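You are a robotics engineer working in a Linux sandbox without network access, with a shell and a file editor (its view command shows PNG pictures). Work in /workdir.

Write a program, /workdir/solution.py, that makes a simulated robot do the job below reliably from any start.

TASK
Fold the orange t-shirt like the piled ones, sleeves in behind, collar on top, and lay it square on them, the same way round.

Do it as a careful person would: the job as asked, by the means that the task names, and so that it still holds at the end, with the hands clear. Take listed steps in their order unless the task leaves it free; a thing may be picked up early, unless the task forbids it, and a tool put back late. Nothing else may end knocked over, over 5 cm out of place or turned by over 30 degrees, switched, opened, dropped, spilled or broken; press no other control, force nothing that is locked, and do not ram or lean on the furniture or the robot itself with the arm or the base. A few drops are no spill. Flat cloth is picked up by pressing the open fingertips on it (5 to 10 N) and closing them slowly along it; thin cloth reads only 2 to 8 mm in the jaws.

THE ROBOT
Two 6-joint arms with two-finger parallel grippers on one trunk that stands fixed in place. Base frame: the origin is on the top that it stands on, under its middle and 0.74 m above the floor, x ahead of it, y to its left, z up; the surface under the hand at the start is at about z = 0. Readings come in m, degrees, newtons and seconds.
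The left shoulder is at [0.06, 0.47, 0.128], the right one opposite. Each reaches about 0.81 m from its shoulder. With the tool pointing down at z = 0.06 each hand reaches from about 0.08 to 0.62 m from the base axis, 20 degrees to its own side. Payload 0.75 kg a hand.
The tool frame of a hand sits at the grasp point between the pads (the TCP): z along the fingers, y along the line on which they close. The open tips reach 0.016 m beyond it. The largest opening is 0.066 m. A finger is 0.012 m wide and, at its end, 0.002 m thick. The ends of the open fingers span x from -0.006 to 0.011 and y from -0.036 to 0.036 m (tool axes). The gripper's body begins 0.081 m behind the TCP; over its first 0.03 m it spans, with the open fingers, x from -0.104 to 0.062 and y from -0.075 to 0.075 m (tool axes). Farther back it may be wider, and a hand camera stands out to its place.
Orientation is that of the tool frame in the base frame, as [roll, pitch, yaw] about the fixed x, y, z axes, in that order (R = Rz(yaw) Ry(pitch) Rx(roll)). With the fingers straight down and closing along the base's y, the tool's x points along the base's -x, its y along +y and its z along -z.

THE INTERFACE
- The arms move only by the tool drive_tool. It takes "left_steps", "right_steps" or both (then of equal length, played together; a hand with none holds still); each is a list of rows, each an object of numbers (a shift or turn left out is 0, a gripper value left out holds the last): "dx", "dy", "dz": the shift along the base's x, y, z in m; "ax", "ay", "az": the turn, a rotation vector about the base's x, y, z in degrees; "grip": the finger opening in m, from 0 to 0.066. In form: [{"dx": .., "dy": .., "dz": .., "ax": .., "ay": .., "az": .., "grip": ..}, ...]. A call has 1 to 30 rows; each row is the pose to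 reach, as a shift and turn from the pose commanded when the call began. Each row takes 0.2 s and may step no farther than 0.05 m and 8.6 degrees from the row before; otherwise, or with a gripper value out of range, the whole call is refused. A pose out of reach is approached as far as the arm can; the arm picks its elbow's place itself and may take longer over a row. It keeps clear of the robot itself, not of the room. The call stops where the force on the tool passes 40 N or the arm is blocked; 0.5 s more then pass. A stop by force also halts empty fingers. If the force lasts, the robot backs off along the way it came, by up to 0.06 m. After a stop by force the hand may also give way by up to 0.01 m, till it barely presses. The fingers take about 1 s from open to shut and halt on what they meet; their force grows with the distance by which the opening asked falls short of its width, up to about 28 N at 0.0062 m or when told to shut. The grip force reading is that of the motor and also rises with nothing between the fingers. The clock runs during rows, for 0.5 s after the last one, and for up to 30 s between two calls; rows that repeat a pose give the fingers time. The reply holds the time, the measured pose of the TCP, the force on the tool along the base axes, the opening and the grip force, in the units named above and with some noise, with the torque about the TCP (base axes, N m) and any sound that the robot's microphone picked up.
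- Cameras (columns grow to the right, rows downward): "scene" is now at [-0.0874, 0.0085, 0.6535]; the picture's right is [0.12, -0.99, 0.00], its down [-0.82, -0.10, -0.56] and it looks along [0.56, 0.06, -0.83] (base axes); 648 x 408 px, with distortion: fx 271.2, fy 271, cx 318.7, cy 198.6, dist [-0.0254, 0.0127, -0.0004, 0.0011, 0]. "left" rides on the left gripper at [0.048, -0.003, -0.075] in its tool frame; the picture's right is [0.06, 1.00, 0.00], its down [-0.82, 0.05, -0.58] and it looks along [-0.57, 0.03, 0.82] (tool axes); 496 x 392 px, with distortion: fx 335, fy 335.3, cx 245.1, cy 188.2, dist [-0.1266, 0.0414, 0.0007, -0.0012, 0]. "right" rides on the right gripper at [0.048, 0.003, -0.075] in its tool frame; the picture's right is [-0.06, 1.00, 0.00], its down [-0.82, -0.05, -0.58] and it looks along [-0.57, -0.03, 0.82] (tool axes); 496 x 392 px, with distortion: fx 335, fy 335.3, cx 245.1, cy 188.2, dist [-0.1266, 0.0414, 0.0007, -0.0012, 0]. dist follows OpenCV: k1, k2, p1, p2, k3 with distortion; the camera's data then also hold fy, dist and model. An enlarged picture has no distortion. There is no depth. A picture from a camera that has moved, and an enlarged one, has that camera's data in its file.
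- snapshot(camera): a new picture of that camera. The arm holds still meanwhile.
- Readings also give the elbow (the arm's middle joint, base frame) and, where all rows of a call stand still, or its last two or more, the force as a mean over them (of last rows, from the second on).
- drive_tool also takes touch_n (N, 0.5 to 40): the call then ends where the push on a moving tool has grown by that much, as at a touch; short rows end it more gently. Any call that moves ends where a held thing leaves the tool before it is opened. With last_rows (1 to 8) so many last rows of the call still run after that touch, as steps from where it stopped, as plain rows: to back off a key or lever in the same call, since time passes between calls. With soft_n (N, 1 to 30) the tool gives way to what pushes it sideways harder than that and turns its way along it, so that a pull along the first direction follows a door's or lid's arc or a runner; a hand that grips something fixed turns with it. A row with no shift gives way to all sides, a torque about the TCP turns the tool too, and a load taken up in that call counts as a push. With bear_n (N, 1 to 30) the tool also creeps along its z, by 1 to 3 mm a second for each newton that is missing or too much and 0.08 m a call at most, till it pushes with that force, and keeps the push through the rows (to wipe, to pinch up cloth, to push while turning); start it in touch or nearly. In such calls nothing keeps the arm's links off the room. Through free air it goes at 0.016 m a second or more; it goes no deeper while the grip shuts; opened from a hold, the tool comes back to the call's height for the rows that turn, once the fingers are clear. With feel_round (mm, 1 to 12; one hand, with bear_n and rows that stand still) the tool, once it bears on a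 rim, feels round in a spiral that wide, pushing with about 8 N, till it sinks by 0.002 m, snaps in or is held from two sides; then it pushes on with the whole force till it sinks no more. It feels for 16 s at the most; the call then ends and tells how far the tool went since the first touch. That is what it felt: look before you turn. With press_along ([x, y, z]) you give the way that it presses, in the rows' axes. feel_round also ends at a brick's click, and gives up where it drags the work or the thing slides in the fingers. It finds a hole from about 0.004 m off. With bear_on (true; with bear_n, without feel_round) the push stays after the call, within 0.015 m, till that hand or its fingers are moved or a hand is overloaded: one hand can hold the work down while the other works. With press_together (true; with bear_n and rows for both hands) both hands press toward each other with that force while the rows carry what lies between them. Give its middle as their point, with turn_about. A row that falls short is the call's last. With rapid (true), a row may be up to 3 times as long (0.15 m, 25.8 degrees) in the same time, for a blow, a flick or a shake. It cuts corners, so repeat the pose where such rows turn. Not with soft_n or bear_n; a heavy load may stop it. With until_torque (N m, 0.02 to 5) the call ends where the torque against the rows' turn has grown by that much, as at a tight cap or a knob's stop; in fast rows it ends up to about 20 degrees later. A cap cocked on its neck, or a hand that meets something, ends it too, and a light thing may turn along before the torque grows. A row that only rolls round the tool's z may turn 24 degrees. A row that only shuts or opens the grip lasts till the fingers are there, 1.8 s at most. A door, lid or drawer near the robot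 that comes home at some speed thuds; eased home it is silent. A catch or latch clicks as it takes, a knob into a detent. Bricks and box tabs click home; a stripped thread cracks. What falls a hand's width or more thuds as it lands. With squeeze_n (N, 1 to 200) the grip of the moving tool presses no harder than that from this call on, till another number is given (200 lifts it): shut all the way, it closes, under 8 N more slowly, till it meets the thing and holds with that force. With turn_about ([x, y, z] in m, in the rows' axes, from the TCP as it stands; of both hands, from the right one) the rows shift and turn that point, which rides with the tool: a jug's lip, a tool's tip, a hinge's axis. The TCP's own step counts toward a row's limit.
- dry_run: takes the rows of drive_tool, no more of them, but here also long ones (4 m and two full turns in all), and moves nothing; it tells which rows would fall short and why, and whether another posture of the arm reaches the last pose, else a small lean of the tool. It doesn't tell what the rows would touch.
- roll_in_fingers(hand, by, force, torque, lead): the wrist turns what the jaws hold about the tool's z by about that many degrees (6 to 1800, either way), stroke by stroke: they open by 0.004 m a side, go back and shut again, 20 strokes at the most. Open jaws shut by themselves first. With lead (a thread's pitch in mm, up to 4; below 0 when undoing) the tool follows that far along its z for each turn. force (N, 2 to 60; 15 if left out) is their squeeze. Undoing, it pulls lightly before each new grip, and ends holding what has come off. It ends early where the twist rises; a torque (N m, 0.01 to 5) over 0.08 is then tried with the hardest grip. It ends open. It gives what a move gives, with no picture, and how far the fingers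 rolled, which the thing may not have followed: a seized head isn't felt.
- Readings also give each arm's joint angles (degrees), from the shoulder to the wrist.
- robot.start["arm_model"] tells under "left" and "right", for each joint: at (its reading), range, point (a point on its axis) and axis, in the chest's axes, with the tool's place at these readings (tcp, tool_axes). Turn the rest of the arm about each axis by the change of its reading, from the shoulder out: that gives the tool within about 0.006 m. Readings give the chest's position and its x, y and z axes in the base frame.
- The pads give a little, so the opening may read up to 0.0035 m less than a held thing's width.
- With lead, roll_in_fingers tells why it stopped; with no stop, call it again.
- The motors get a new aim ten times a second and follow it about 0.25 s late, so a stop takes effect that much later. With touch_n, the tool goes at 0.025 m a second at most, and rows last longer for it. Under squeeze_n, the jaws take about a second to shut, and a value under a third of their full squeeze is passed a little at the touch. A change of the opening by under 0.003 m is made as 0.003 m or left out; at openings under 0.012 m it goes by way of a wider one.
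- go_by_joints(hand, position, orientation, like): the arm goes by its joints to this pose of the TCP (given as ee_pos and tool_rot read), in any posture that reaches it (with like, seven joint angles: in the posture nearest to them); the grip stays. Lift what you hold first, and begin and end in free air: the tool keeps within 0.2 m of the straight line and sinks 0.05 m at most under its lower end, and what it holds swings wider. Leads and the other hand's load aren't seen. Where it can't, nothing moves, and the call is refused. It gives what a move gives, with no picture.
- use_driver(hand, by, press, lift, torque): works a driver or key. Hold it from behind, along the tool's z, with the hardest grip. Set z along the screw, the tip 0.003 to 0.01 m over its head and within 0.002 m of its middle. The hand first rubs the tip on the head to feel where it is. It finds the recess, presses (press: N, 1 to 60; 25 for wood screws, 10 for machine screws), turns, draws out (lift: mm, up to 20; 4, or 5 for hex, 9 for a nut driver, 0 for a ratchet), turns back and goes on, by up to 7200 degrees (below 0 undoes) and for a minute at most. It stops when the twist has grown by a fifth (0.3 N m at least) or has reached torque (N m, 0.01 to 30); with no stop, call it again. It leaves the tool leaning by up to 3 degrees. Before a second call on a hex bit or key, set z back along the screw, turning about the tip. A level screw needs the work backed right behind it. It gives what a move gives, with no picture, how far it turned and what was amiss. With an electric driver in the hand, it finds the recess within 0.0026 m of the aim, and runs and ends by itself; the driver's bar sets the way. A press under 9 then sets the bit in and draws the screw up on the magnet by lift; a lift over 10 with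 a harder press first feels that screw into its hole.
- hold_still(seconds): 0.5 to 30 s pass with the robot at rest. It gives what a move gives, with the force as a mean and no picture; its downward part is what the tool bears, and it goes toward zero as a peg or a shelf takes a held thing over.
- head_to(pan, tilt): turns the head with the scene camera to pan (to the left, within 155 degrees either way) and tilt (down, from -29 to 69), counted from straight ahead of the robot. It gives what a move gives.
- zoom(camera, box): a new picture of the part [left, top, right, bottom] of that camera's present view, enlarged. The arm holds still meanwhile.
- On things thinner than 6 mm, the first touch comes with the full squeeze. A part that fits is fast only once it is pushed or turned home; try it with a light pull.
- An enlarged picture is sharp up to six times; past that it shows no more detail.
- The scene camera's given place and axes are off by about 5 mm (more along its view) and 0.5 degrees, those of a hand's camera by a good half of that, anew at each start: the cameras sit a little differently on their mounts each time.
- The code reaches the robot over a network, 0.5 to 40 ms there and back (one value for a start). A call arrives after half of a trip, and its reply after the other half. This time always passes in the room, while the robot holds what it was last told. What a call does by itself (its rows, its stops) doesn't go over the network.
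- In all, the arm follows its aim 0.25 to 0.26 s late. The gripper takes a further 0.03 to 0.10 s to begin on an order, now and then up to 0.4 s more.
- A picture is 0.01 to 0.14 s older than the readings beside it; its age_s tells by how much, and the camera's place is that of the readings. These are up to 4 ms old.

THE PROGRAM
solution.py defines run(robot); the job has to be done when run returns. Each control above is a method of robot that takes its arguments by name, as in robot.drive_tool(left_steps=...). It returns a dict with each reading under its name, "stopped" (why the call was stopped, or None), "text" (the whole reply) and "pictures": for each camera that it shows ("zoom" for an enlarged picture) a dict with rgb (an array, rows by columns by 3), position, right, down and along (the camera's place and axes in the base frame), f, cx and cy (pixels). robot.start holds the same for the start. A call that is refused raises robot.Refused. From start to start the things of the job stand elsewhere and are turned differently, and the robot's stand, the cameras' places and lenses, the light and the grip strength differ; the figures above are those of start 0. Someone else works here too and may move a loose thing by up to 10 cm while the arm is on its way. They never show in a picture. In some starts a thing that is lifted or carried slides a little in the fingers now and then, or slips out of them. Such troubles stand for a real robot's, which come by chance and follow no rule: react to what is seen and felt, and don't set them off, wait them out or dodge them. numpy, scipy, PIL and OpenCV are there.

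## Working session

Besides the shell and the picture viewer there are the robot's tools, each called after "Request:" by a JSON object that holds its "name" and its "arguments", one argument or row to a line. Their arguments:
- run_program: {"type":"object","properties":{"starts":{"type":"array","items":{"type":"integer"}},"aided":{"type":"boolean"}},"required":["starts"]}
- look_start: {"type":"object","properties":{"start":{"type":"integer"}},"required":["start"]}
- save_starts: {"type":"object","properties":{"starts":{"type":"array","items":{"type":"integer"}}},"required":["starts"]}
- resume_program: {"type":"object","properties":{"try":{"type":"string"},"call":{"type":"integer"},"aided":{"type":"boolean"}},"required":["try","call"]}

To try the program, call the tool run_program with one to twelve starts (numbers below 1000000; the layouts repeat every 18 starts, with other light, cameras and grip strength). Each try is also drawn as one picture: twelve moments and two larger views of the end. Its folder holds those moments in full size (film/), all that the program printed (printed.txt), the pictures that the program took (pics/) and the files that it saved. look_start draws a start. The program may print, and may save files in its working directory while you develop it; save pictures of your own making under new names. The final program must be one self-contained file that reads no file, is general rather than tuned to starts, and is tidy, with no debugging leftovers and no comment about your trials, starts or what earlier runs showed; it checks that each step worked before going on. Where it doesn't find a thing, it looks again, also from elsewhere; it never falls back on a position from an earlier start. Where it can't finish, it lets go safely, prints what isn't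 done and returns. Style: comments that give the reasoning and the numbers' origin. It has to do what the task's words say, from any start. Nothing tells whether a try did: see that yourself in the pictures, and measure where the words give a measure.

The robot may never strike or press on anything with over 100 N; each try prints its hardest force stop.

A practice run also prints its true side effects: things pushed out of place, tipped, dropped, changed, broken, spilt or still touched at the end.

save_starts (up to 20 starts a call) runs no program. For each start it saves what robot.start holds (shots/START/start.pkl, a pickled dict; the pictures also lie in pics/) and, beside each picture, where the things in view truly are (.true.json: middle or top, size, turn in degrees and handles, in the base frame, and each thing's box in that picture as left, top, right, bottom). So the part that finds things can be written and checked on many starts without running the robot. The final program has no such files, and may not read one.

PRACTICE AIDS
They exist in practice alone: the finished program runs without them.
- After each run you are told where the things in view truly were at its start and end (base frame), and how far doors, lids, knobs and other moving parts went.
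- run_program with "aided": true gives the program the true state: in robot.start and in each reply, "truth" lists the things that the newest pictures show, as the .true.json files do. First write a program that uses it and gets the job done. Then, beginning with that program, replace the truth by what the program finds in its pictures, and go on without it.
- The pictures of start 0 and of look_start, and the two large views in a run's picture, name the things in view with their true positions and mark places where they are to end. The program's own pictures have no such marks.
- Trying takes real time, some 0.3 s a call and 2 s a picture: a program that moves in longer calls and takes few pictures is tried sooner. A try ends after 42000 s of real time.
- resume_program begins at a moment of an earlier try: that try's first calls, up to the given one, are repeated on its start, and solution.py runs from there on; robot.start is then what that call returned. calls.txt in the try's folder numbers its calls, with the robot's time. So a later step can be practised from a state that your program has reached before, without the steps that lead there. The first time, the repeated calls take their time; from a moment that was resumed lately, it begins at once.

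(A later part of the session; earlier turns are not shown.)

```bash
cd /workdir; sed -n 420,720p dev/sol.py
```

```text
    deep inside. tilt raises it by the cloth's thickness, so that the outer one scrapes the table and gets under the edge.
    """

    def __init__(self, point, out, wish, end=None, margin=0.018, deep=0.026, tilt=None, inset=0.04):
        self.point, self.out, self.wish, self.end = np.array(point), out, wish, end
        self.margin, self.deep, self.tilt, self.inset = margin, deep, P['thin_tilt'] if tilt is None else tilt, inset


class Job:
    def __init__(self, robot):
        self.robot, self.arms = robot, Arms(robot)
        self.pile = None
        self.home = None
        self.pile_top = PILE_TOP
        self.sight = None
        self.collar_about = 95
        # By how much the pile ends turned beyond the pushing hand's reading, for pushes to its left and right; learnt as it goes.
        self.veer = {1: 2.0, -1: 0.0}

    # ------------------------------------------------------------ looking

    def picture(self, camera='scene'):
        return self.robot.snapshot(camera=camera)['pictures'][camera]

    def close_up(self, hand, point, z=0.006):
        return Plan(self.picture(hand), z, point - 0.14, point + 0.14, 0.001)

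    def find_pile(self):
        """Measure the pile. The outline that faces the camera is the lowest shirt's rounded edge; the rest is the edge of its top."""
        near = np.array([0.4, -0.6]) if self.pile is None else self.pile.origin
        angles = np.arange(-30, 31, 15) if self.pile is None else self.pile.angle + np.array([-15, 0, 15])
        for pan in (0.6 * azimuth(near), azimuth(near), 0.3 * azimuth(near)):
            self.robot.head_to(pan=pan, tilt=46)
            cam = self.picture()
            plans = Plan(cam, 0.012), Plan(cam, self.pile_top)
            masks = [min(plan.blobs(), key=lambda b: np.linalg.norm(plan.xy[b].mean(0) - near), default=None) for plan in plans]
            if masks[0] is None or masks[1] is None:
                continue
            low, top = plans[0].rim(masks[0], True), plans[1].rim(masks[1], False)
            centre = plans[1].xy[masks[1]].mean(0)
            fit, share = fit_outline(PILED, np.r_[low, top], angles, centre, np.r_[np.ones(len(low)), np.full(len(top), 0.25)])
            if share > 0.45:
                self.pile, self.sight = fit, (plans[0], masks[0])
                self.top_shirt = fit_outline(PILED, top, [fit.angle], centre)[0] or fit
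                note('pile', self.pile, round(share, 2), 'top', self.top_shirt, getattr(self.robot, 'piles', ''))
                return self.pile
        raise Failed('the pile cannot be made out')

    def shirt(self, z):
        """The map and the mask of the largest patch of cloth that is not the pile."""
        for pan in (0, 20, -15):
            self.robot.head_to(pan=pan, tilt=50)
            plan = Plan(self.picture(), z)
            blobs = [b for b in plan.blobs() if np.linalg.norm(plan.xy[b].mean(0) - self.pile.origin) > 0.2]
            if blobs:
                self.sight = plan, max(blobs, key=np.sum)
                return self.sight
        raise Failed('the shirt is not to be seen')

    def loose_shirt(self):
        plan, mask = self.shirt(0.006)
        frame, share = fit_outline(LOOSE, plan.rim(mask), range(-60, 61, 30), plan.xy[mask].mean(0))
        note('loose', frame, share)
        if share < 0.7:
            raise Failed('the loose shirt cannot be made out')
        return frame

    def shape(self, collar_about, z=0.006, straight=1.0):
        shape = Shape(*self.shirt(z), collar_about, straight)
        note(shape)
        if hasattr(self.robot, 'report'):
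            self.robot.report()
        return shape

    def unmoved(self):
        """Just before a touch: has cloth appeared beside the thing last measured, where the table was bare?"""
        before, mask = self.sight
        distance = ndimage.distance_transform_edt(~mask) * before.step
        bare = before.seen & (ndimage.distance_transform_edt(~before.cloth) * before.step > 0.008) & (distance < 0.1)
        new = ndimage.binary_opening(Plan(self.picture(), before.z).cloth & bare, iterations=1)
        if new.sum() * before.step ** 2 > 0.0012:
            note('  MOVED', new.sum() * before.step ** 2)
            raise Again('things keep being moved')

    # ------------------------------------------------------------ handling

    def park(self, hands=HANDS):
        """Hands up and over their own shoulders, out of the scene camera's view of the table."""
        arms = self.arms
        rise = {h: arms.pose(h, at(arms.tip(h), max(arms.tip(h)[2], 0.12)), arms.rot(h), (1, 1)) for h in hands}
        away = {h: (np.array([0.24, 0.56 if h == 'left' else -0.56, 0.3]), pointing(0)) for h in hands}
        arms.follow([rise, away], speed=0.24)

    def bear(self, hands, force, rows=5):
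        """Creep down until the fingers press with about that force."""
        arms = self.arms
        for _ in range(3):
            arms.still(hands, [{}] * rows, bear_n=force, press_along=PRESS_DOWN)
            if all(0.5 * force < arms.push(h) < force + 6 for h in hands):
                return
            rows = 3

    def slide(self, now, goal, spots, top=0.012, spread=0.0, yaw=0.0):
        """Press on the cloth at spots (in now) and slide it over the smooth table to goal, drawing the hands apart by spread."""
        arms = self.arms
        poses = lambda z: {h: arms.pose(h, at(now.world(spots[h]), z), pointing(now.angle + yaw), (1, 1)) for h in spots}
        arms.follow([poses(top + 0.045)], speed=0.24, grip=0.012)
        self.unmoved()
        arms.follow([poses(top - 0.002)])
        self.bear(spots, 3, 6)
        held = {h: now.local(arms.tip(h)) for h in spots}
        apart = {h: spread / 2 * unit(azimuth(held[h] - np.mean(list(held.values()), 0))) for h in spots}
        path = []
        for f in np.linspace(0, 1, 5 + int(abs(wrap(goal.angle - now.angle)) / 30))[1:]:
            frame = now.toward(goal, f)
            path.append({h: arms.pose(h, at(frame.world(held[h] + min(1, 2 * f) * apart[h]), arms.tip(h)[2]), pointing(frame.angle + yaw), (1, 1))
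                         for h in spots})
        arms.follow(path, speed=0.15, bear_n=3, press_along=PRESS_DOWN)
        self.park()

    @staticmethod
    def viewing(xy, z, rot):
        """Where the fingertips stand, at height z, for the hand's camera to have xy between them in its picture."""
        eye, ray = rot.apply([0.048, 0, -0.075 - TIP]), rot.apply([-0.45, 0, 0.89])
        ahead = (eye - ray * (z + eye[2]) / ray[2])[:2]
        return at(xy - ahead * min(1.0, 0.05 / max(np.linalg.norm(ahead), 1e-6)), z)

    def aim(self, grips, opening, check):
        """Find each grip's edge with the hand's own camera, from two heights; returns the places and turns for the fingertips.

        The hand truly points some degrees off its reading. That makes the edge seem to shift between the two pictures, taken 0.1 apart
        along the fingers, and so the shift tells the tilt to take out.
        """
        arms = self.arms
        centre = lambda g: g.point + (opening / 2 - g.deep) * g.out
        probe = lambda g: g.point - (0.0 if g.end is None else max(0.0, 0.03 - g.margin) * g.end)
        rot = {h: arms.touching(h, centre(g), leaned(g.wish, g.tilt, azimuth(-g.out))) for h, g in grips.items()}
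        view = lambda h: self.viewing(centre(grips[h]), 0.04, rot[h])
        arms.follow([{h: arms.pose(h, view(h) - 0.1 * rot[h].apply(UP), rot[h], (1, 1)) for h in grips}], speed=0.24, grip=0.066)
        if check:
            self.unmoved()
        far = {}
        for h, g in grips.items():
            plan = self.close_up(h, g.point)
            along = None if g.end is None else plan.edge(g.point - g.inset * g.out, g.end, 0.06, 0.08)
            if along is not None and abs(along - g.margin) > 0.012:
                g.point = g.point + (along - g.margin) * g.end
            far[h] = plan.edge(probe(g), g.out, 0.065, 0.06)
            g.point = g.point + (far[h] or 0.0) * g.out
            note('  far', h, along and round(along, 4), far[h] and round(far[h], 4))
        arms.follow([{h: tcp(view(h), rot[h]) for h in grips}], speed=0.24)
        poses = {}
        for h, g in grips.items():
            plan = self.close_up(h, g.point)
            near = plan.edge(probe(g), g.out, 0.035, 0.04)
            if near is None and far[h] is None:
                raise Again('the edge of the cloth is not where it was seen')
            slope = 0.0 if None in (near, far[h]) else float(np.clip(-near / 0.1, -0.12, 0.12))
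            g.point = g.point + (near or 0.0) * g.out
            along = None if g.end is None else plan.edge(g.point - (g.deep - 0.008) * g.out, g.end, 0.02, 0.06)
            if along is not None:
                g.point = g.point + (along - g.margin) * g.end
            note('  aim', h, 'near', near and round(near, 4), 'tilt', round(np.degrees(slope), 1), 'along', along and round(along, 4))
            poses[h] = (centre(g) - 0.036 * slope * g.out, leaned(rot[h], np.degrees(slope), azimuth(g.out)))
        return poses

    def grasp(self, grips, check=True):
        arms, force = self.arms, P['press']
        # After a miss: first a deeper bite, then less tilt, then more.
        for deeper, steeper in ((0, 0), (0.006, 0), (0, -3), (0.004, 6)):
            for g in grips.values():
                g.deep, g.tilt = g.deep + deeper, g.tilt + steeper
            opening = max(g.deep for g in grips.values()) + 0.014
            poses, check = self.aim(grips, opening, check), False
            down = lambda z: [{h: tcp(at(xy, z + opening / 2 * np.radians(grips[h].tilt)), rot) for h, (xy, rot) in poses.items()}]
            arms.follow(down(0.03), speed=0.1, grip=opening)
            arms.follow(down(0.003), speed=0.1)
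            self.bear(grips, force, 4)
            if arms.still(grips, [{'grip': 0.0}], bear_n=force, press_along=PRESS_DOWN):
                arms.still(grips, [{'grip': 0.0}])
            for h in grips:
                self.picture(h)
            # Thin cloth reads 2 mm or more.
            grips = {h: g for h, g in grips.items() if arms.width(h) < 0.0008}
            if not grips:
                return
            note('  MISSED', list(grips))
            arms.follow([arms.shifted(grips, 0.04 * UP)])
        raise Again('the fingers do not get hold of the cloth')

    def carry(self, path, speed=0.2):
        arms = self.arms
        # A stop with the cloth still in the fingers is passing: the last stop is made for once more.
        for stops in (path, path[-1:]):
            stopped = arms.follow(stops, speed=speed)
            if any(arms.width(h) < 0.0008 for h in path[0]):
                raise Again('the cloth slipped out of the fingers')
            if not stopped:
                return
        raise Again(stopped)

    def release(self, hands, sweep=None):
        """Let go. With sweep, the half-open fingers first leave toward the cloth's edge, which strokes the bite out flat."""
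        arms = self.arms
        arms.still(hands, [{'grip': 0.035 if sweep is None else 0.02}])
        if sweep is None:
            arms.follow([{h: arms.pose(h, arms.tip(h) - arms.rot(h).apply(0.05 * UP) + 0.02 * UP, arms.rot(h), (1, 1)) for h in hands}], grip=0.035)
        else:
            arms.follow([arms.shifted(hands, sweep)], speed=0.1)
            arms.follow([arms.shifted(hands, 0.06 * UP)], grip=0.035)
        self.park(hands)

    def widths(self, line, low, high, stations):
        """The width of the cloth as a straight line over y in line, from its edges near x = low and high; None if too few show."""
        plan = Plan(self.picture(), 0.008)
        sides = []
        for x, sign in ((low, -1), (high, 1)):
            found = [(y, plan.edge(line.world((x, y)), sign * line.x, 0.06, 0.09)) for y in stations]
            found = np.array([(y, x + sign * beyond) for y, beyond in found if beyond is not None])
            note('  side', np.round(found.T, 3).tolist())
            if len(found) < len(stations) / 2:
                return None
            sides.append(fit_line(*found.T))
        return sides[1] - sides[0]

    # ------------------------------------------------------------ moving the pile

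    def shove(self, length, bend):
        """Push the pile along one arc with the open fingers flat against its side."""
        arms, way = self.arms, np.sign(length)
        start = (*self.pile.origin, self.pile.angle)
        pile = lambda travel: Frame(arc(start, travel, bend)[:2], arc(start, travel, bend)[2])
        stretch = lambda hand, xy: np.linalg.norm(xy - arms.shoulder[hand][:2])
        # The soft arm trails its aim by the 0.006.
        beside = lambda travel, lever, gap: pile(travel).world((lever, -way * (PILE_HALF[1] - 0.006 + gap)))
        # Friction under the pile asks for a lever of its mean radius squared, 0.015, for each unit of bend. The push is steady as long
        # as that point lies between the fingertips, which leaves 0.02 to spare where the reach is short.
        lever = 0.018 * bend - 0.005
        if stretch('right', beside(0, lever, 0.04)) > 0.56:
            lever -= 0.015
        # A hand that leans out to reach would hang its body on the pile, so there the left one pushes first, fingertips leading.
        hand = 'left' if way < 0 and stretch('right', beside(0, lever, 0.04)) > 0.58 else 'right'
        travel = length
        while hand == 'left' and stretch(hand, beside(travel, lever, 0)) > 0.68 and abs(travel) > 0.04:
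            travel -= way * 0.01

        def pose(travel, gap, z):
            yaw = pile(travel).angle + way * 90 - self.veer[way]
            return {hand: arms.pose(hand, at(beside(travel, lever, gap), z), leaned(pointing(yaw), 10, yaw), (3, 1))}
        note('  shove', hand, length, round(bend, 2), 'to', pile(travel))
        arms.follow([pose(0, 0.04, 0.14)], speed=0.24, grip=0.066)
        self.unmoved()
        for gap in (0.04, 0.07, 0.1):
            arms.follow([pose(0, gap, 0.1), pose(0, gap, 0.006)], speed=0.2, grip=0.066)
            self.bear([hand], 4)
            # On the table the fingertips read under 0.012; higher, they stand on something.
            if arms.tip(hand)[2] < 0.014:
                break
            arms.follow([arms.shifted([hand], 0.08 * UP)])
        else:
            raise Again('no room beside the pile')
        z = arms.tip(hand)[2]
        if hand == 'right':
            arms.follow([pose(f * travel, 0, z) for f in np.linspace(0, 1, 6)], speed=0.1, bear_n=4, press_along=PRESS_DOWN)
        else:
            # Fingers that lean this far would dig into the table, so they hover. The soft joints swallow 0.02 of the first lift.
            arms.follow([arms.shifted([hand], 0.028 * UP)], speed=0.1)
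            for part in np.linspace(0, travel, 2 + int(abs(travel) / 0.04)):
                arms.follow([pose(part, 0, z + 0.007)], speed=0.1)
        self.pile = pile(travel)
        arms.follow([arms.shifted([hand], at(-0.025 * way * self.pile.y, 0.012)), arms.shifted([hand], at(-0.035 * way * self.pile.y, 0.13))])
        self.park([hand])
        return self.pile

    def move_pile(self, miss, at_worst=1.0):
        """Push the pile until miss is under 1; after six pushes, under at_worst will do."""
        pile = self.find_pile()
        for pushes in range(10):
            if miss(*pile.origin, pile.angle) < (1.0 if pushes < 6 else at_worst):
                return
            length, bend = plan_push(pile, miss, self.arms.shoulder['right'])
            expected = self.shove(length, bend)
            self.home = self.home or pile
            pile = self.find_pile()
            if abs(length) > 0.1:
                self.veer[np.sign(length)] += 0.6 * np.clip(wrap(pile.angle - expected.angle), -5, 5)
        raise Failed('the pile does not go where it is pushed')

    # ------------------------------------------------------------ the steps

    def make_room(self):
        """Bring the loose shirt to where both hands reach its right end, and the pile out of the way of its hem."""
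        self.find_pile()
        goal = Frame((0.30, 0.02), -19)
        for distance, angle in ((0.015, 4), (0.04, 9), (0.05, 12)):
            loose = self.loose_shirt()
            if loose.near(goal, distance, angle):
                break
            # Both spots lie where all three panels overlap.
            self.slide(loose, goal, {'left': (0.037, 0.38), 'right': (0.035, 0.019)})
        # The hem will lie at y = -0.33, and the gripper that holds it reaches 0.05 farther.
```

```bash
cd /workdir; sed -n 720,1000p dev/sol.py; diff dev/sol_015.py dev/sol.py | head -250
```

```text
        # The hem will lie at y = -0.33, and the gripper that holds it reaches 0.05 farther.
        if self.pile.world(PILED)[:, 1].max() > -0.365:
            self.move_pile(around(Frame((self.pile.origin[0], -0.56), self.pile.angle), 0.045, 20))

    def first_side(self):
        """Hang the shirt by its right sleeve and hem corner, lay it out on its front and fold the held side in over its back."""
        arms, s = self.arms, P['s']
        loose = self.loose_shirt()
        # The sleeve's upper edge leaves the shoulder at -59 degrees and is 0.19 long. The sleeve's lower part is doubled under it,
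        # so only a shallow bite near the cuff, where the sleeve is 0.04 wide, is sure to miss that part.
        sleeve = Frame(loose.origin, loose.angle - 59)
        self.grasp({'left': Grip(sleeve.world((s, 0)), -sleeve.y, pointing(sleeve.angle), sleeve.x, 0.19 - s, P['bite'], inset=0.02)})
        # Lifting the sleeve bares the hem's corner.
        lying = arms.shifted(['left'], 0.01 * UP)
        self.carry([arms.shifted(['left'], [0, 0.02, 0.06]), {'left': arms.pose('left', at(loose.world((0, 0.125)), 0.23), pointing(-70))}])
        self.picture()
        try:
            self.grasp({'right': Grip(loose.world((0.045, -0.094)), unit(loose.angle - 96), pointing(loose.angle - 6), unit(loose.angle - 6))}, False)
        except Again:
            self.park(['right'])
            arms.follow([lying])
            raise
        # The fold is to run along x = 0.165, clear of the arms' plates. The sleeve's flap is the longer one.
        fold, longer = 0.165, {'left': 0.857 * s - 0.022, 'right': 0.0}
        y = {'left': 0.311 - 0.55 * s, 'right': -0.285}
        more = dict.fromkeys(HANDS, 0.0)

        def tips(x, z, lean, slack=0.0, droop=0.0):
            """Hands with the hem's corner at x from the fold and height z; the longer flap goes on from there, leaning toward the robot."""
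            onward = np.array([-np.sin(np.radians(lean)), 0, np.cos(np.radians(lean))])
            return {h: arms.pose(h, np.array([fold + x + more[h], y[h] * (1 - slack), z]) + (longer[h] - droop * (h == 'left')) * onward,
                                 pointing(-90), (1, 5)) for h in HANDS}
        droop, lift, taut = P['droop'], P['lift'], -P['taut'] / 0.52
        self.carry([arms.shifted(HANDS, 0.05 * UP), tips(0.17, 0.27, 0, 0.17, 0.04), tips(0.22, 0.40, 0, 0, droop), tips(0.32, 0.54 + lift, 0, taut, droop),
                    tips(0.413, 0.581 + lift, 0, taut, droop)])
        self.robot.head_to(pan=0, tilt=25)
        self.picture()
        self.robot.head_to(pan=0, tilt=50)
        # Down and back at 45 degrees lays the hanging cloth out; then the flap goes up and over.
        self.carry([tips(0.378, 0.49 + lift / 2, 5, taut, droop), tips(0.056, 0.203, 25, taut), tips(-0.02, 0.135, 28, taut)])
        self.picture()
        self.carry([tips(-0.032, 0.088, -5), tips(0.014, 0.054, -52), tips(0.028, 0.024, -88)])
        # The body is 0.497 wide and is to end 0.264 wide, so one fold leaves 0.38. A fold moves by half of what the hand does.
        width = self.widths(Frame((fold - 0.035, 0), 0), 0.0, P['first'], np.arange(0.0, -0.29, -0.02))
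        more['right'] = 0.02 if width is None else float(np.clip(2 * (np.polyval(width, y['right']) - P['first']), 0, 0.05))
        more['left'] = P['extra']
        note('  more', more, width)
        self.carry([tips(0.028, 0.018, -90)], 0.12)
        self.picture()
        self.release(HANDS)

    def smooth(self):
        """Draw out a ridge across the shirt, which shows as missing length."""
        shape = self.shape(90, straight=0.33)
        for _ in range(2):
            if shape.length > SHIRT_LENGTH - 0.014 or shape.length < 0.58:
                break
            x = shape.collar[0]
            self.slide(shape.frame, shape.frame, {'left': (x + 0.04, shape.collar[1] - 0.05), 'right': (x + 0.02, shape.foot + 0.05)}, 0.006,
                       SHIRT_LENGTH + 0.02 - shape.length)
            shape = self.shape(90, straight=0.33)
        if shape.length < 0.64 or shape.area < 0.235:
            raise Failed('the shirt does not lie flat')

    def second_side(self):
        """Fold the far side in, held by the sleeve's upper edge and the hem's corner."""
        arms, top, hem = self.arms, 'left', 'right'
        shape = self.shape(90, straight=0.33)
        if shape.width(shape.foot + 0.05) < 0.34:
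            raise Failed('the far side does not lie spread')
        frame = shape.frame
        x, _, head = shape.profile(0)
        station = min(shape.collar[0] + P['far_u'], x[-1] - 0.025)
        near = np.abs(x - station + 0.01) < 0.025
        edge = np.polyfit(x[near], head[near], 1)
        out = frame.angle + np.clip(90 + np.degrees(np.arctan(edge[0])), 45, 65)
        yaws = {top: out - 90, hem: frame.angle + 90}
        self.grasp({top: Grip(frame.world((station, np.polyval(edge, station))), unit(out), pointing(yaws[top])),
                    hem: Grip(shape.edge_point(1, shape.corner(1) + 0.018), shape.outward(1), pointing(yaws[hem]), -frame.y)})
        # The width aimed at is the pile's; at the shoulder it gives way by half to keeping the collar in the middle.
        y = shape.collar[1] - 0.04
        aim = {top: (shape.collar[0] - shape.side(-1, y)) / 2 + 0.75 * P['strip'], hem: P['strip']}
        ends = frame.world([(shape.side(-1, y) + aim[top], y), (shape.side(-1, shape.foot) + aim[hem], shape.foot)])
        line = Frame(ends[0], azimuth(ends[0] - ends[1]) - 90)
        held = {h: line.local(arms.tip(h)) for h in HANDS}
        # Folding mirrors the sleeve's slanting edge in the fold line, and its hand turns along.
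        turn = {top: 2 * wrap(line.angle - out) * P['far_turn'], hem: 0.0}
        pull = {top: P['top_pull'], hem: 0.87}
        note('  flap', held, turn, aim)
        more = dict.fromkeys(HANDS, 0.0)

        def tips(across, up, part):
            """Hands at those shares of their flap's width from the fold line and above the table, part of the way through their turn."""
            place = lambda h: line.world((across * held[h][0] * (pull[h] if across < 0 else 1) - more[h], held[h][1]))
            return {h: arms.pose(h, at(place(h), 0.018 + up * held[h][0]), pointing(yaws[h] + part * turn[h]), (1, 1)) for h in HANDS}
        self.carry([tips(0.95, 0.15, 0.05), tips(0.55, 0.55, 0.25), tips(0, 0.8, 0.5), tips(-0.35, 0.45, 0.75), tips(-0.6, 0.13, 1)])
        # The flap is stopped short, as it can be drawn farther but not pushed back. The fold's loop spreads 0.004 when let go.
        width = self.widths(line, -0.27, 0.0, np.arange(-0.06, -0.62, -0.03))
        for h, y in ((top, -0.06), (hem, -0.6)):
            excess = 0.15 * held[h][0] if width is None else np.polyval(width, y) + 0.004 - aim[h]
            more[h] = float(np.clip(2 * excess, 0, 0.6 * held[h][0]))
        note('  more', more, width)
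        self.carry([tips(-0.6, 0, 1)])
        self.release(HANDS)

    def line_up(self):
        """Slide the strip to the left, until both hands reach its hem."""
        goal = Frame((0.305, -0.035), -4)
        for distance, angle in ((0.02, 4), (0.045, 8), (0.06, 10)):
            shape = self.shape(90)
            if shape.width(0) > 0.33:
                raise Failed('the sides are not folded in')
            now = Frame(shape.frame.world(((shape.side(1, shape.foot) + shape.side(-1, shape.foot)) / 2, shape.foot)), shape.frame.angle)
            if now.near(goal, distance, angle):
                return
            self.slide(now, goal, {'left': (0, shape.length - 0.12), 'right': (0, 0.05)}, 0.012, float(np.clip(SHIRT_LENGTH - shape.length, 0.005, 0.03)))

    @staticmethod
    def collar_line(plan, frame, guess, stations, reach):
        """The x in frame of the collar's tips, from the shirt's upper edge at those stations; None if too little of it shows."""
        found = [plan.edge(frame.world((guess - np.interp(abs(u), *HEAD.T), u)), frame.x, reach, reach) for u in stations]
        found = [f for f in found if f is not None]
        note('  collar line', round(guess, 3), np.round(found, 3))
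        return guess + np.median(found) if len(found) >= 3 else None

    def halve(self):
        """Fold the hem up to just below the shoulders."""
        arms = self.arms
        shape = self.shape(86)
        if shape.length < 0.58:
            raise Failed('the shirt does not lie at full length')
        along, wish, grips = shape.frame.y, pointing(shape.frame.angle), {}
        for h, sign in zip(HANDS, (-1, 1)):
            y = shape.corner(sign)
            grips[h] = Grip(shape.frame.world((shape.side(sign, y + 0.04) - sign * 0.022, y)), -along, wish, shape.outward(sign), 0.022, P['hem_deep'], 9)
        self.grasp(grips)
        frame = Frame((arms.tip('left') + arms.tip('right')) / 2, azimuth(along))
        side = {h: frame.local(arms.tip(h))[1] for h in HANDS}
        tips = lambda x, z, stiff=(1, 3): {h: arms.pose(h, at(frame.world((x, side[h])), z), wish, stiff) for h in HANDS}
        # Lifting the hem up and to the right tows the collar back into the right hand's reach.
        apex, back = P['apex'], -0.22 - frame.origin[1]
        self.carry([tips(-0.01, 0.05), tips(0.6 * back, 0.5 * apex), tips(back, apex)])
        guess = back + 0.389
        picture = self.picture()
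        collar = self.collar_line(Plan(picture, 0.006), frame, guess, np.arange(-0.12, 0.121, 0.015), 0.1) or guess
        # The towed end strays sideways, so the frame is turned about the hands to point at it. Its folded sides are 0.03 thick.
        plan = Plan(picture, 0.015)
        sides = [[plan.edge(frame.world((collar - below, sign * 0.135)), sign * frame.y, 0.07, 0.07) for below in np.arange(0.055, 0.12, 0.01)]
                 for sign in (1, -1)]
        strays = [(left - right) / 2 for left, right in zip(*sides) if None not in (left, right)]
        turned = frame.angle + np.degrees(np.median(strays or [0.0]) / (collar - 0.06 - back))
        note('  strays', np.round(strays, 3), round(turned - frame.angle, 1))
        frame = Frame(frame.world((back, 0)) - back * unit(turned), turned)
        goal = collar - P['short']
        self.carry([tips(goal - 0.33, 0.33), tips(goal - 0.16, 0.19, (1, 2)), tips(goal - 0.035, 0.06, (1, 1))])
        seen = [self.collar_line(self.close_up(h, frame.world((collar, side[h]))), frame, collar, side[h] + np.sign(side[h]) * np.arange(-0.06, 0.011, 0.01), 0.04)
                for h in HANDS]
        goal = np.mean([c for c in seen if c is not None] or [collar]) - P['short']
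        self.carry([tips(goal, 0.024, (1, 1))], 0.1)
        self.release(HANDS, at(P['hem_sweep'] * along, 0.01))

    def packet(self):
        shape = self.shape(self.collar_about, 0.012)
        if not 0.3 < shape.length < 0.42:
            raise Failed('the shirt is not folded to the size of the pile')
        return shape

    def aside(self):
        """Slide the packet to the left, to leave the middle to the pile, and turn its collar toward the robot."""
        goal = Frame((0.41, 0.24), 97)
        for distance, angle in ((0.02, 5), (0.035, 9), (0.05, 12)):
            frame = self.packet().frame
            if frame.near(goal, distance, angle):
                return
            self.slide(frame, goal, {'left': (0.1, 0.085), 'right': (-0.1, 0.055)}, 0.018, yaw=-80)
            self.collar_about = goal.angle + 90

    def fetch(self):
        self.move_pile(in_reach_of_both, 1.5)

    def place(self):
        """Lift the packet by its shoulders and hem together and lay it over onto the pile, fold first, which turns its front up.

        Held so, the fingers keep the side folds shut at one end and the fold across keeps them shut at the other.
        """
        arms = self.arms
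        self.find_pile()
        pile = self.top_shirt
        shape = self.packet()
        frame, deep = shape.frame, P['deep']
        sign = {'left': 1, 'right': -1}
        # The grippers' long sides face each other, so the hands lean apart.
        wish = lambda h, angle, apart: leaned(pointing(angle + 90 + sign[h] * 90), apart, angle + 90 + sign[h] * 90)
        grips = {}
        for h in HANDS:
            # Well inside the packet's side, but beside the collar.
            wide = sign[h] * (shape.side(sign[h], shape.collar[1] - 0.07) - shape.collar[0])
            margin = float(np.clip(wide - 0.1, 0.022, P['margin']))
            point = frame.world(shape.collar + (sign[h] * (wide - margin), -np.interp(wide - margin, *HEAD.T)))
            grips[h] = Grip(point, frame.y, wish(h, frame.angle, 8 if h == 'left' else 20), shape.outward(sign[h]), margin, deep, P['fold_tilt'])
        self.grasp(grips)
        start = Frame((arms.tip('left') + arms.tip('right')) / 2, frame.angle)
        span = np.linalg.norm(arms.tip('left') - arms.tip('right')) + P['stretch']
        hang = shape.length - deep + 0.005

        def tips(where, y, z, tilt=0.0, apart=25):
            rot = lambda h: leaned(wish(h, where.angle, apart if h == 'left' else 15), tilt, where.angle + 90)
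            return {h: arms.pose(h, at(where.world((sign[h] * span / 2, y)), z), rot(h), (2, 1)) for h in HANDS}
        high = hang + PILE_TOP + 0.035
        self.carry([tips(start, -0.01, 0.06, -12, 8), tips(start, -0.05, 0.22, -6, 12), tips(start, -0.07, high)])
        for h in HANDS:
            self.picture(h)
        # The arm hides too much of the pile now for a fine measure, but not for seeing that it has been moved.
        before = self.pile
        if not self.find_pile().near(before, 0.02, 6):
            note('  PILE MOVED')
            pile = self.top_shirt
        end = Frame(pile.world((P['hands_at'], 0)), pile.angle + 90)
        # The fold is set down a little too far out, so that the last of the laying draws the shirt taut.
        first, last = Frame(start.world((0, -0.07)), start.angle), Frame(end.world((0, hang + P['beyond'])), end.angle)
        self.carry([tips(first.toward(last, f), 0, high, f * 24) for f in (0.25, 0.5, 0.75, 1)], 0.15)
        self.picture()
        over = lambda x, z, tilt=P['end_tilt']: tips(end, x, PILE_TOP + z, tilt)
        self.pile_top = 0.06
        self.carry([over(hang + P['beyond'] - 0.01, hang + 0.005, 24), over(0.83 * hang, 0.9 * hang), over(0.52 * hang, 0.63 * hang),
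                    over(0.2 * hang, 0.31 * hang), over(0.035, 0.06)], 0.12)
        # From here the hands' own cameras see the pile's shoulders, free of the errors of the arms' readings.
        seen = [self.collar_line(self.close_up(h, pile.world((0.15, sign[h] * 0.11)), 0.027), pile, 0.172, sign[h] * np.arange(0.1, 0.131, 0.005), 0.03)
                for h in HANDS]
        beyond = float(np.clip(np.mean([c for c in seen if c is not None] or [0.172]) - 0.172, -0.015, 0.015))
        note('  beyond', seen, beyond)
        self.carry([over(-beyond, 0.02)], 0.1)
        self.top_shirt = pile
        self.picture()
        for h in HANDS:
            self.picture(h)
        self.release(HANDS, at(P['sweep'] * pile.x, 0.006))

    def restore(self):
        """Push the pile back to where it stood: well within the 0.05 and 30 degrees allowed."""
        if self.home:
            self.move_pile(around(self.home, 0.026, 14), 1.6)

    def let_go(self):
        """Set down whatever is held and take the hands away."""
        arms = self.arms
        holding = [h for h in HANDS if 0.0008 < arms.width(h) < 0.011]
        if holding:
            arms.follow([{h: arms.pose(h, at(arms.tip(h), min(arms.tip(h)[2], 0.1)), arms.rot(h), (1, 1)) for h in holding}], speed=0.15)
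        self.release(HANDS)

    def attempt(self, step):
        for left in (2, 1, 0):
            try:
                return step()
            except Again as why:
                note('AGAIN', step.__name__, why)
                if not left:
                    raise
                self.let_go()


def run(robot):
    job = Job(robot)
    job.park()
    try:
        for step in (job.make_room, job.first_side, job.smooth, job.second_side, job.line_up, job.halve, job.aside, job.fetch, job.place):
            job.attempt(step)
    except Failed as why:
        note(f'Not done: the shirt is not folded and on the pile; {why}.')
        job.let_go()
    if hasattr(robot, 'placed'):
        robot.placed(job)
    try:
        job.attempt(job.restore)
    except Failed as why:
        note(f'Not done: the pile is not back in its place; {why}.')
        job.let_go()
24,26c24,26
< P = dict(s=0.135, far_u=0.28, far_turn=0.5, apex=0.44, top_pull=1.05, hem_deep=0.026, short=0.056, deep=0.036, sweep=0.035, press=7,
<          hem_sweep=0.03, fold_tilt=12, over=0.014, beyond=0.025, end_tilt=18, thin_tilt=2.5, droop=0.05, first=0.38, foot_loop=1,
<          lift=0.0, taut=0.0, extra=0.02, yaw=-90, strip=0.264)
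---
> P = dict(s=0.166, bite=0.02, far_u=0.28, far_turn=0.5, apex=0.44, top_pull=1.05, hem_deep=0.026, short=0.056, deep=0.04, sweep=0.04, press=7,
>          hem_sweep=0.03, fold_tilt=12, hands_at=0.128, beyond=0.02, end_tilt=18, thin_tilt=2.5, droop=0.08, first=0.386,
>          lift=0.015, taut=0.0, extra=0.035, strip=0.276, stretch=0.0, margin=0.032)
409,411c409,411
<     """Under 1 where the left hand reaches over the pile's collar and the right one, at its foot, is clear of the camera's post."""
<     least, most = 0.347 + 0.0018 * turn, 0.39 + 0.004 * turn + 0.65 * (y + 0.15)
<     return np.maximum.reduce([1 + (least - x) / 0.025, 1 + (x - most) / 0.025, np.abs(y + 0.162) / 0.03, np.abs(turn - 11) / 13])
---
>     """Under 1 where the left hand reaches the pile's collar, and the hands over its foot are clear of the camera's post."""
>     least, most = 0.343 + 0.0008 * turn, 0.38 + 0.003 * turn + 0.8 * (y + 0.15)
>     return np.maximum.reduce([1 + (least - x) / 0.025, 1 + (x - most) / 0.025, np.abs(y + 0.155) / 0.03, np.abs(turn - 11) / 13])
423c423
<     def __init__(self, point, out, wish, end=None, margin=0.018, deep=0.026, tilt=None):
---
>     def __init__(self, point, out, wish, end=None, margin=0.018, deep=0.026, tilt=None, inset=0.04):
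425c425
<         self.margin, self.deep, self.tilt = margin, deep, P['thin_tilt'] if tilt is None else tilt
---
>         self.margin, self.deep, self.tilt, self.inset = margin, deep, P['thin_tilt'] if tilt is None else tilt, inset
434a435
>         self.collar_about = 95
521c522
<     def slide(self, now, goal, spots, top=0.012, spread=0.0):
---
>     def slide(self, now, goal, spots, top=0.012, spread=0.0, yaw=0.0):
524c525
<         poses = lambda z: {h: arms.pose(h, at(now.world(spots[h]), z), pointing(now.angle), (1, 1)) for h in spots}
---
>         poses = lambda z: {h: arms.pose(h, at(now.world(spots[h]), z), pointing(now.angle + yaw), (1, 1)) for h in spots}
532c533
<         for f in (0.25, 0.5, 0.75, 1):
---
>         for f in np.linspace(0, 1, 5 + int(abs(wrap(goal.angle - now.angle)) / 30))[1:]:
534c535
<             path.append({h: arms.pose(h, at(frame.world(held[h] + min(1, 2 * f) * apart[h]), arms.tip(h)[2]), pointing(frame.angle), (1, 1))
---
>             path.append({h: arms.pose(h, at(frame.world(held[h] + min(1, 2 * f) * apart[h]), arms.tip(h)[2]), pointing(frame.angle + yaw), (1, 1))
554c555
<         probe = lambda g: g.point - (0.0 if g.end is None else 0.012 * g.end)
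---
>         probe = lambda g: g.point - (0.0 if g.end is None else max(0.0, 0.03 - g.margin) * g.end)
563c564
<             along = None if g.end is None else plan.edge(g.point - 0.04 * g.out, g.end, 0.06, 0.08)
---
>             along = None if g.end is None else plan.edge(g.point - g.inset * g.out, g.end, 0.06, 0.08)
727c728,729
<         # The sleeve's upper edge leaves the shoulder at -59 degrees and is 0.19 long. From 0.11 on, no other panel lies beneath it.
---
>         # The sleeve's upper edge leaves the shoulder at -59 degrees and is 0.19 long. The sleeve's lower part is doubled under it,
>         # so only a shallow bite near the cuff, where the sleeve is 0.04 wide, is sure to miss that part.
729c731
<         self.grasp({'left': Grip(sleeve.world((s, 0)), -sleeve.y, pointing(sleeve.angle), sleeve.x, 0.19 - s)})
---
>         self.grasp({'left': Grip(sleeve.world((s, 0)), -sleeve.y, pointing(sleeve.angle), sleeve.x, 0.19 - s, P['bite'], inset=0.02)})
732c734
<         self.carry([arms.shifted(['left'], [0, 0.02, 0.06]), {'left': arms.pose('left', at(loose.world((0, 0.115)), 0.19), pointing(-70))}])
---
>         self.carry([arms.shifted(['left'], [0, 0.02, 0.06]), {'left': arms.pose('left', at(loose.world((0, 0.125)), 0.23), pointing(-70))}])
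749c751
<                                  pointing(-90 if h == 'right' or lean > -10 else P['yaw']), (1, 5)) for h in HANDS}
---
>                                  pointing(-90), (1, 5)) for h in HANDS}
757c759
<         self.carry([tips(0.378, 0.49 + lift / 2, 5, taut, droop), tips(0.056, 0.203, 25, taut), tips(-0.018, 0.14, 30, taut)])
---
>         self.carry([tips(0.378, 0.49 + lift / 2, 5, taut, droop), tips(0.056, 0.203, 25, taut), tips(-0.02, 0.135, 28, taut)])
759c761
<         self.carry([tips(0.005, 0.09, -5), tips(0.052, 0.054, -52), tips(0.066, 0.024, -88)])
---
>         self.carry([tips(-0.032, 0.088, -5), tips(0.014, 0.054, -52), tips(0.028, 0.024, -88)])
761c763
<         width = self.widths(Frame((fold, 0), 0), 0.0, P['first'], np.arange(0.0, -0.29, -0.02))
---
>         width = self.widths(Frame((fold - 0.035, 0), 0), 0.0, P['first'], np.arange(0.0, -0.29, -0.02))
765c767
<         self.carry([tips(0.066, 0.018, -90)], 0.12)
---
>         self.carry([tips(0.028, 0.018, -90)], 0.12)
770,771c772
<         """Draw out a ridge across the shirt, which shows as missing length, and tuck in the near sleeve if it sticks out."""
<         arms = self.arms
---
>         """Draw out a ridge across the shirt, which shows as missing length."""
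782,795d782
<         y, low, _ = shape.profile(1)
<         lower = (y > y[0] + 0.04) & (y < y[0] + 0.36)
<         fold = shape.high[0] * y + np.median((low - shape.high[0] * y)[lower])
<         beyond = ndimage.uniform_filter1d(fold - low, 3) * (y > y[0] + 0.36)
<         note('  sleeve sticks out', beyond.max(), 'at', shape.collar[1] - y[np.argmax(beyond)])
<         if beyond.max() > 0.025:
<             k = int(np.median(np.flatnonzero(beyond > 0.5 * beyond.max())))
<             out, wish = -shape.outward(1), pointing(shape.frame.angle - 90)
<             base = shape.frame.world((fold[k], y[k]))
<             self.grasp({'left': Grip(base + beyond[k] * out, out, wish, deep=float(np.clip(beyond[k] - 0.018, 0.014, 0.022)))})
<             base = base + ((arms.tip('left')[:2] - base) @ shape.frame.y) * shape.frame.y
<             tip = lambda x, z: {'left': arms.pose('left', at(base - x * out, z), wish)}
<             self.carry([tip(-0.5 * beyond[k], 0.04), tip(0.012, 0.05), tip(0.036, 0.042), tip(0.05, 0.025)])
<             self.release(['left'])
894,895c881,882
<     def packet(self, collar_about):
<         shape = self.shape(collar_about, 0.012)
---
>     def packet(self):
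>         shape = self.shape(self.collar_about, 0.012)
901,904c888,891
<         """Slide the packet to the left, to leave the middle to the pile."""
<         goal = Frame((0.315, 0.262), 13)
<         for distance, angle in ((0.02, 4), (0.04, 9), (0.05, 12)):
<             frame = self.packet(95).frame
---
>         """Slide the packet to the left, to leave the middle to the pile, and turn its collar toward the robot."""
>         goal = Frame((0.41, 0.24), 97)
>         for distance, angle in ((0.02, 5), (0.035, 9), (0.05, 12)):
>             frame = self.packet().frame
907c894,895
<             self.slide(frame, goal, {'left': (0.06, 0.095), 'right': (-0.06, -0.12)}, 0.018)
---
>             self.slide(frame, goal, {'left': (0.1, 0.085), 'right': (-0.1, 0.055)}, 0.018, yaw=-80)
>             self.collar_about = goal.angle + 90
913c901,904
<         """Lift the packet by its folded end and lay it over onto the pile, collar first, which turns its front up."""
---
>         """Lift the packet by its shoulders and hem together and lay it over onto the pile, fold first, which turns its front up.
> 
>         Held so, the fingers keep the side folds shut at one end and the fold across keeps them shut at the other.
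>         """
917,918c908,909
<         shape = self.packet(103)
<         frame, deep, margin = shape.frame, P['deep'], 0.028
---
>         shape = self.packet()
>         frame, deep = shape.frame, P['deep']
924,926c915,919
<             y = shape.corner(sign[h])
<             grips[h] = Grip(frame.world((shape.side(sign[h], y + 0.04) - sign[h] * margin, y)), -frame.y, wish(h, frame.angle, 0 if h == 'left' else 24),
<                             shape.outward(sign[h]), margin, deep, P['fold_tilt'])
---
>             # Well inside the packet's side, but beside the collar.
>             wide = sign[h] * (shape.side(sign[h], shape.collar[1] - 0.07) - shape.collar[0])
>             margin = float(np.clip(wide - 0.1, 0.022, P['margin']))
>             point = frame.world(shape.collar + (sign[h] * (wide - margin), -np.interp(wide - margin, *HEAD.T)))
>             grips[h] = Grip(point, frame.y, wish(h, frame.angle, 8 if h == 'left' else 20), shape.outward(sign[h]), margin, deep, P['fold_tilt'])
929,930c922,923
<         span = np.linalg.norm(arms.tip('left') - arms.tip('right'))
<         hang = shape.length - deep
---
>         span = np.linalg.norm(arms.tip('left') - arms.tip('right')) + P['stretch']
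>         hang = shape.length - deep + 0.005
932,933c925,927
<         def tips(where, y, z, tilt=0.0):
<             return {h: arms.pose(h, at(where.world((sign[h] * span / 2, y)), z), leaned(wish(h, where.angle, 12), tilt, where.angle - 90)) for h in HANDS}
---
>         def tips(where, y, z, tilt=0.0, apart=25):
>             rot = lambda h: leaned(wish(h, where.angle, apart if h == 'left' else 15), tilt, where.angle + 90)
>             return {h: arms.pose(h, at(where.world((sign[h] * span / 2, y)), z), rot(h), (2, 1)) for h in HANDS}
935c929,931
<         self.carry([tips(start, 0.01, 0.06), tips(start, 0.07, 0.24), tips(start, 0.1, high)])
---
>         self.carry([tips(start, -0.01, 0.06, -12, 8), tips(start, -0.05, 0.22, -6, 12), tips(start, -0.07, high)])
>         for h in HANDS:
>             self.picture(h)
941,944c937,940
<         end = Frame(pile.world((PILE_FOOT + deep - P['over'], 0)), pile.angle + 90)
<         # The collar is set down a little too far out, so that the last of the laying draws the shirt taut.
<         first, last = Frame(start.world((0, 0.1)), start.angle), Frame(end.world((0, -hang - P['beyond'])), end.angle)
<         self.carry([tips(first.toward(last, f), 0, high) for f in (0.25, 0.5, 0.75, 1)], 0.15)
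---
>         end = Frame(pile.world((P['hands_at'], 0)), pile.angle + 90)
>         # The fold is set down a little too far out, so that the last of the laying draws the shirt taut.
>         first, last = Frame(start.world((0, -0.07)), start.angle), Frame(end.world((0, hang + P['beyond'])), end.angle)
>         self.carry([tips(first.toward(last, f), 0, high, f * 24) for f in (0.25, 0.5, 0.75, 1)], 0.15)
946c942
<         over = lambda x, z: tips(end, -x, PILE_TOP + z, P['end_tilt'])
---
>         over = lambda x, z, tilt=P['end_tilt']: tips(end, x, PILE_TOP + z, tilt)
948c944
<         self.carry([over(hang + P['beyond'] - 0.01, hang + 0.005), over(0.83 * hang, 0.9 * hang), over(0.52 * hang, 0.63 * hang),
---
>         self.carry([over(hang + P['beyond'] - 0.01, hang + 0.005, 24), over(0.83 * hang, 0.9 * hang), over(0.52 * hang, 0.63 * hang),
950,958c946,951
<         # From here the hands' own cameras see the pile's foot, free of the errors of the arms' readings.
<         foot = {}
<         for h in HANDS:
<             plan = self.close_up(h, pile.world((PILE_FOOT, sign[h] * 0.11)), 0.03)
<             found = [plan.edge(pile.world((PILE_FOOT, sign[h] * v)), -pile.x, 0.03, 0.035) for v in np.arange(0.07, 0.125, 0.01)]
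<             foot[h] = [f for f in found if f is not None]
<         note('  foot', {h: np.round(f, 3) for h, f in foot.items()})
<         beyond = np.mean([np.median(f) for f in foot.values() if f] or [0.0]) * P['foot_loop']
<         self.carry([over(-beyond, 0.018)], 0.1)
---
>         # From here the hands' own cameras see the pile's shoulders, free of the errors of the arms' readings.
>         seen = [self.collar_line(self.close_up(h, pile.world((0.15, sign[h] * 0.11)), 0.027), pile, 0.172, sign[h] * np.arange(0.1, 0.131, 0.005), 0.03)
>                 for h in HANDS]
>         beyond = float(np.clip(np.mean([c for c in seen if c is not None] or [0.172]) - 0.172, -0.015, 0.015))
>         note('  beyond', seen, beyond)
>         self.carry([over(-beyond, 0.02)], 0.1)
959a953
>         self.picture()
962c956
<         self.release(HANDS, at(-P['sweep'] * pile.x, 0.006))
---
>         self.release(HANDS, at(P['sweep'] * pile.x, 0.006))
```

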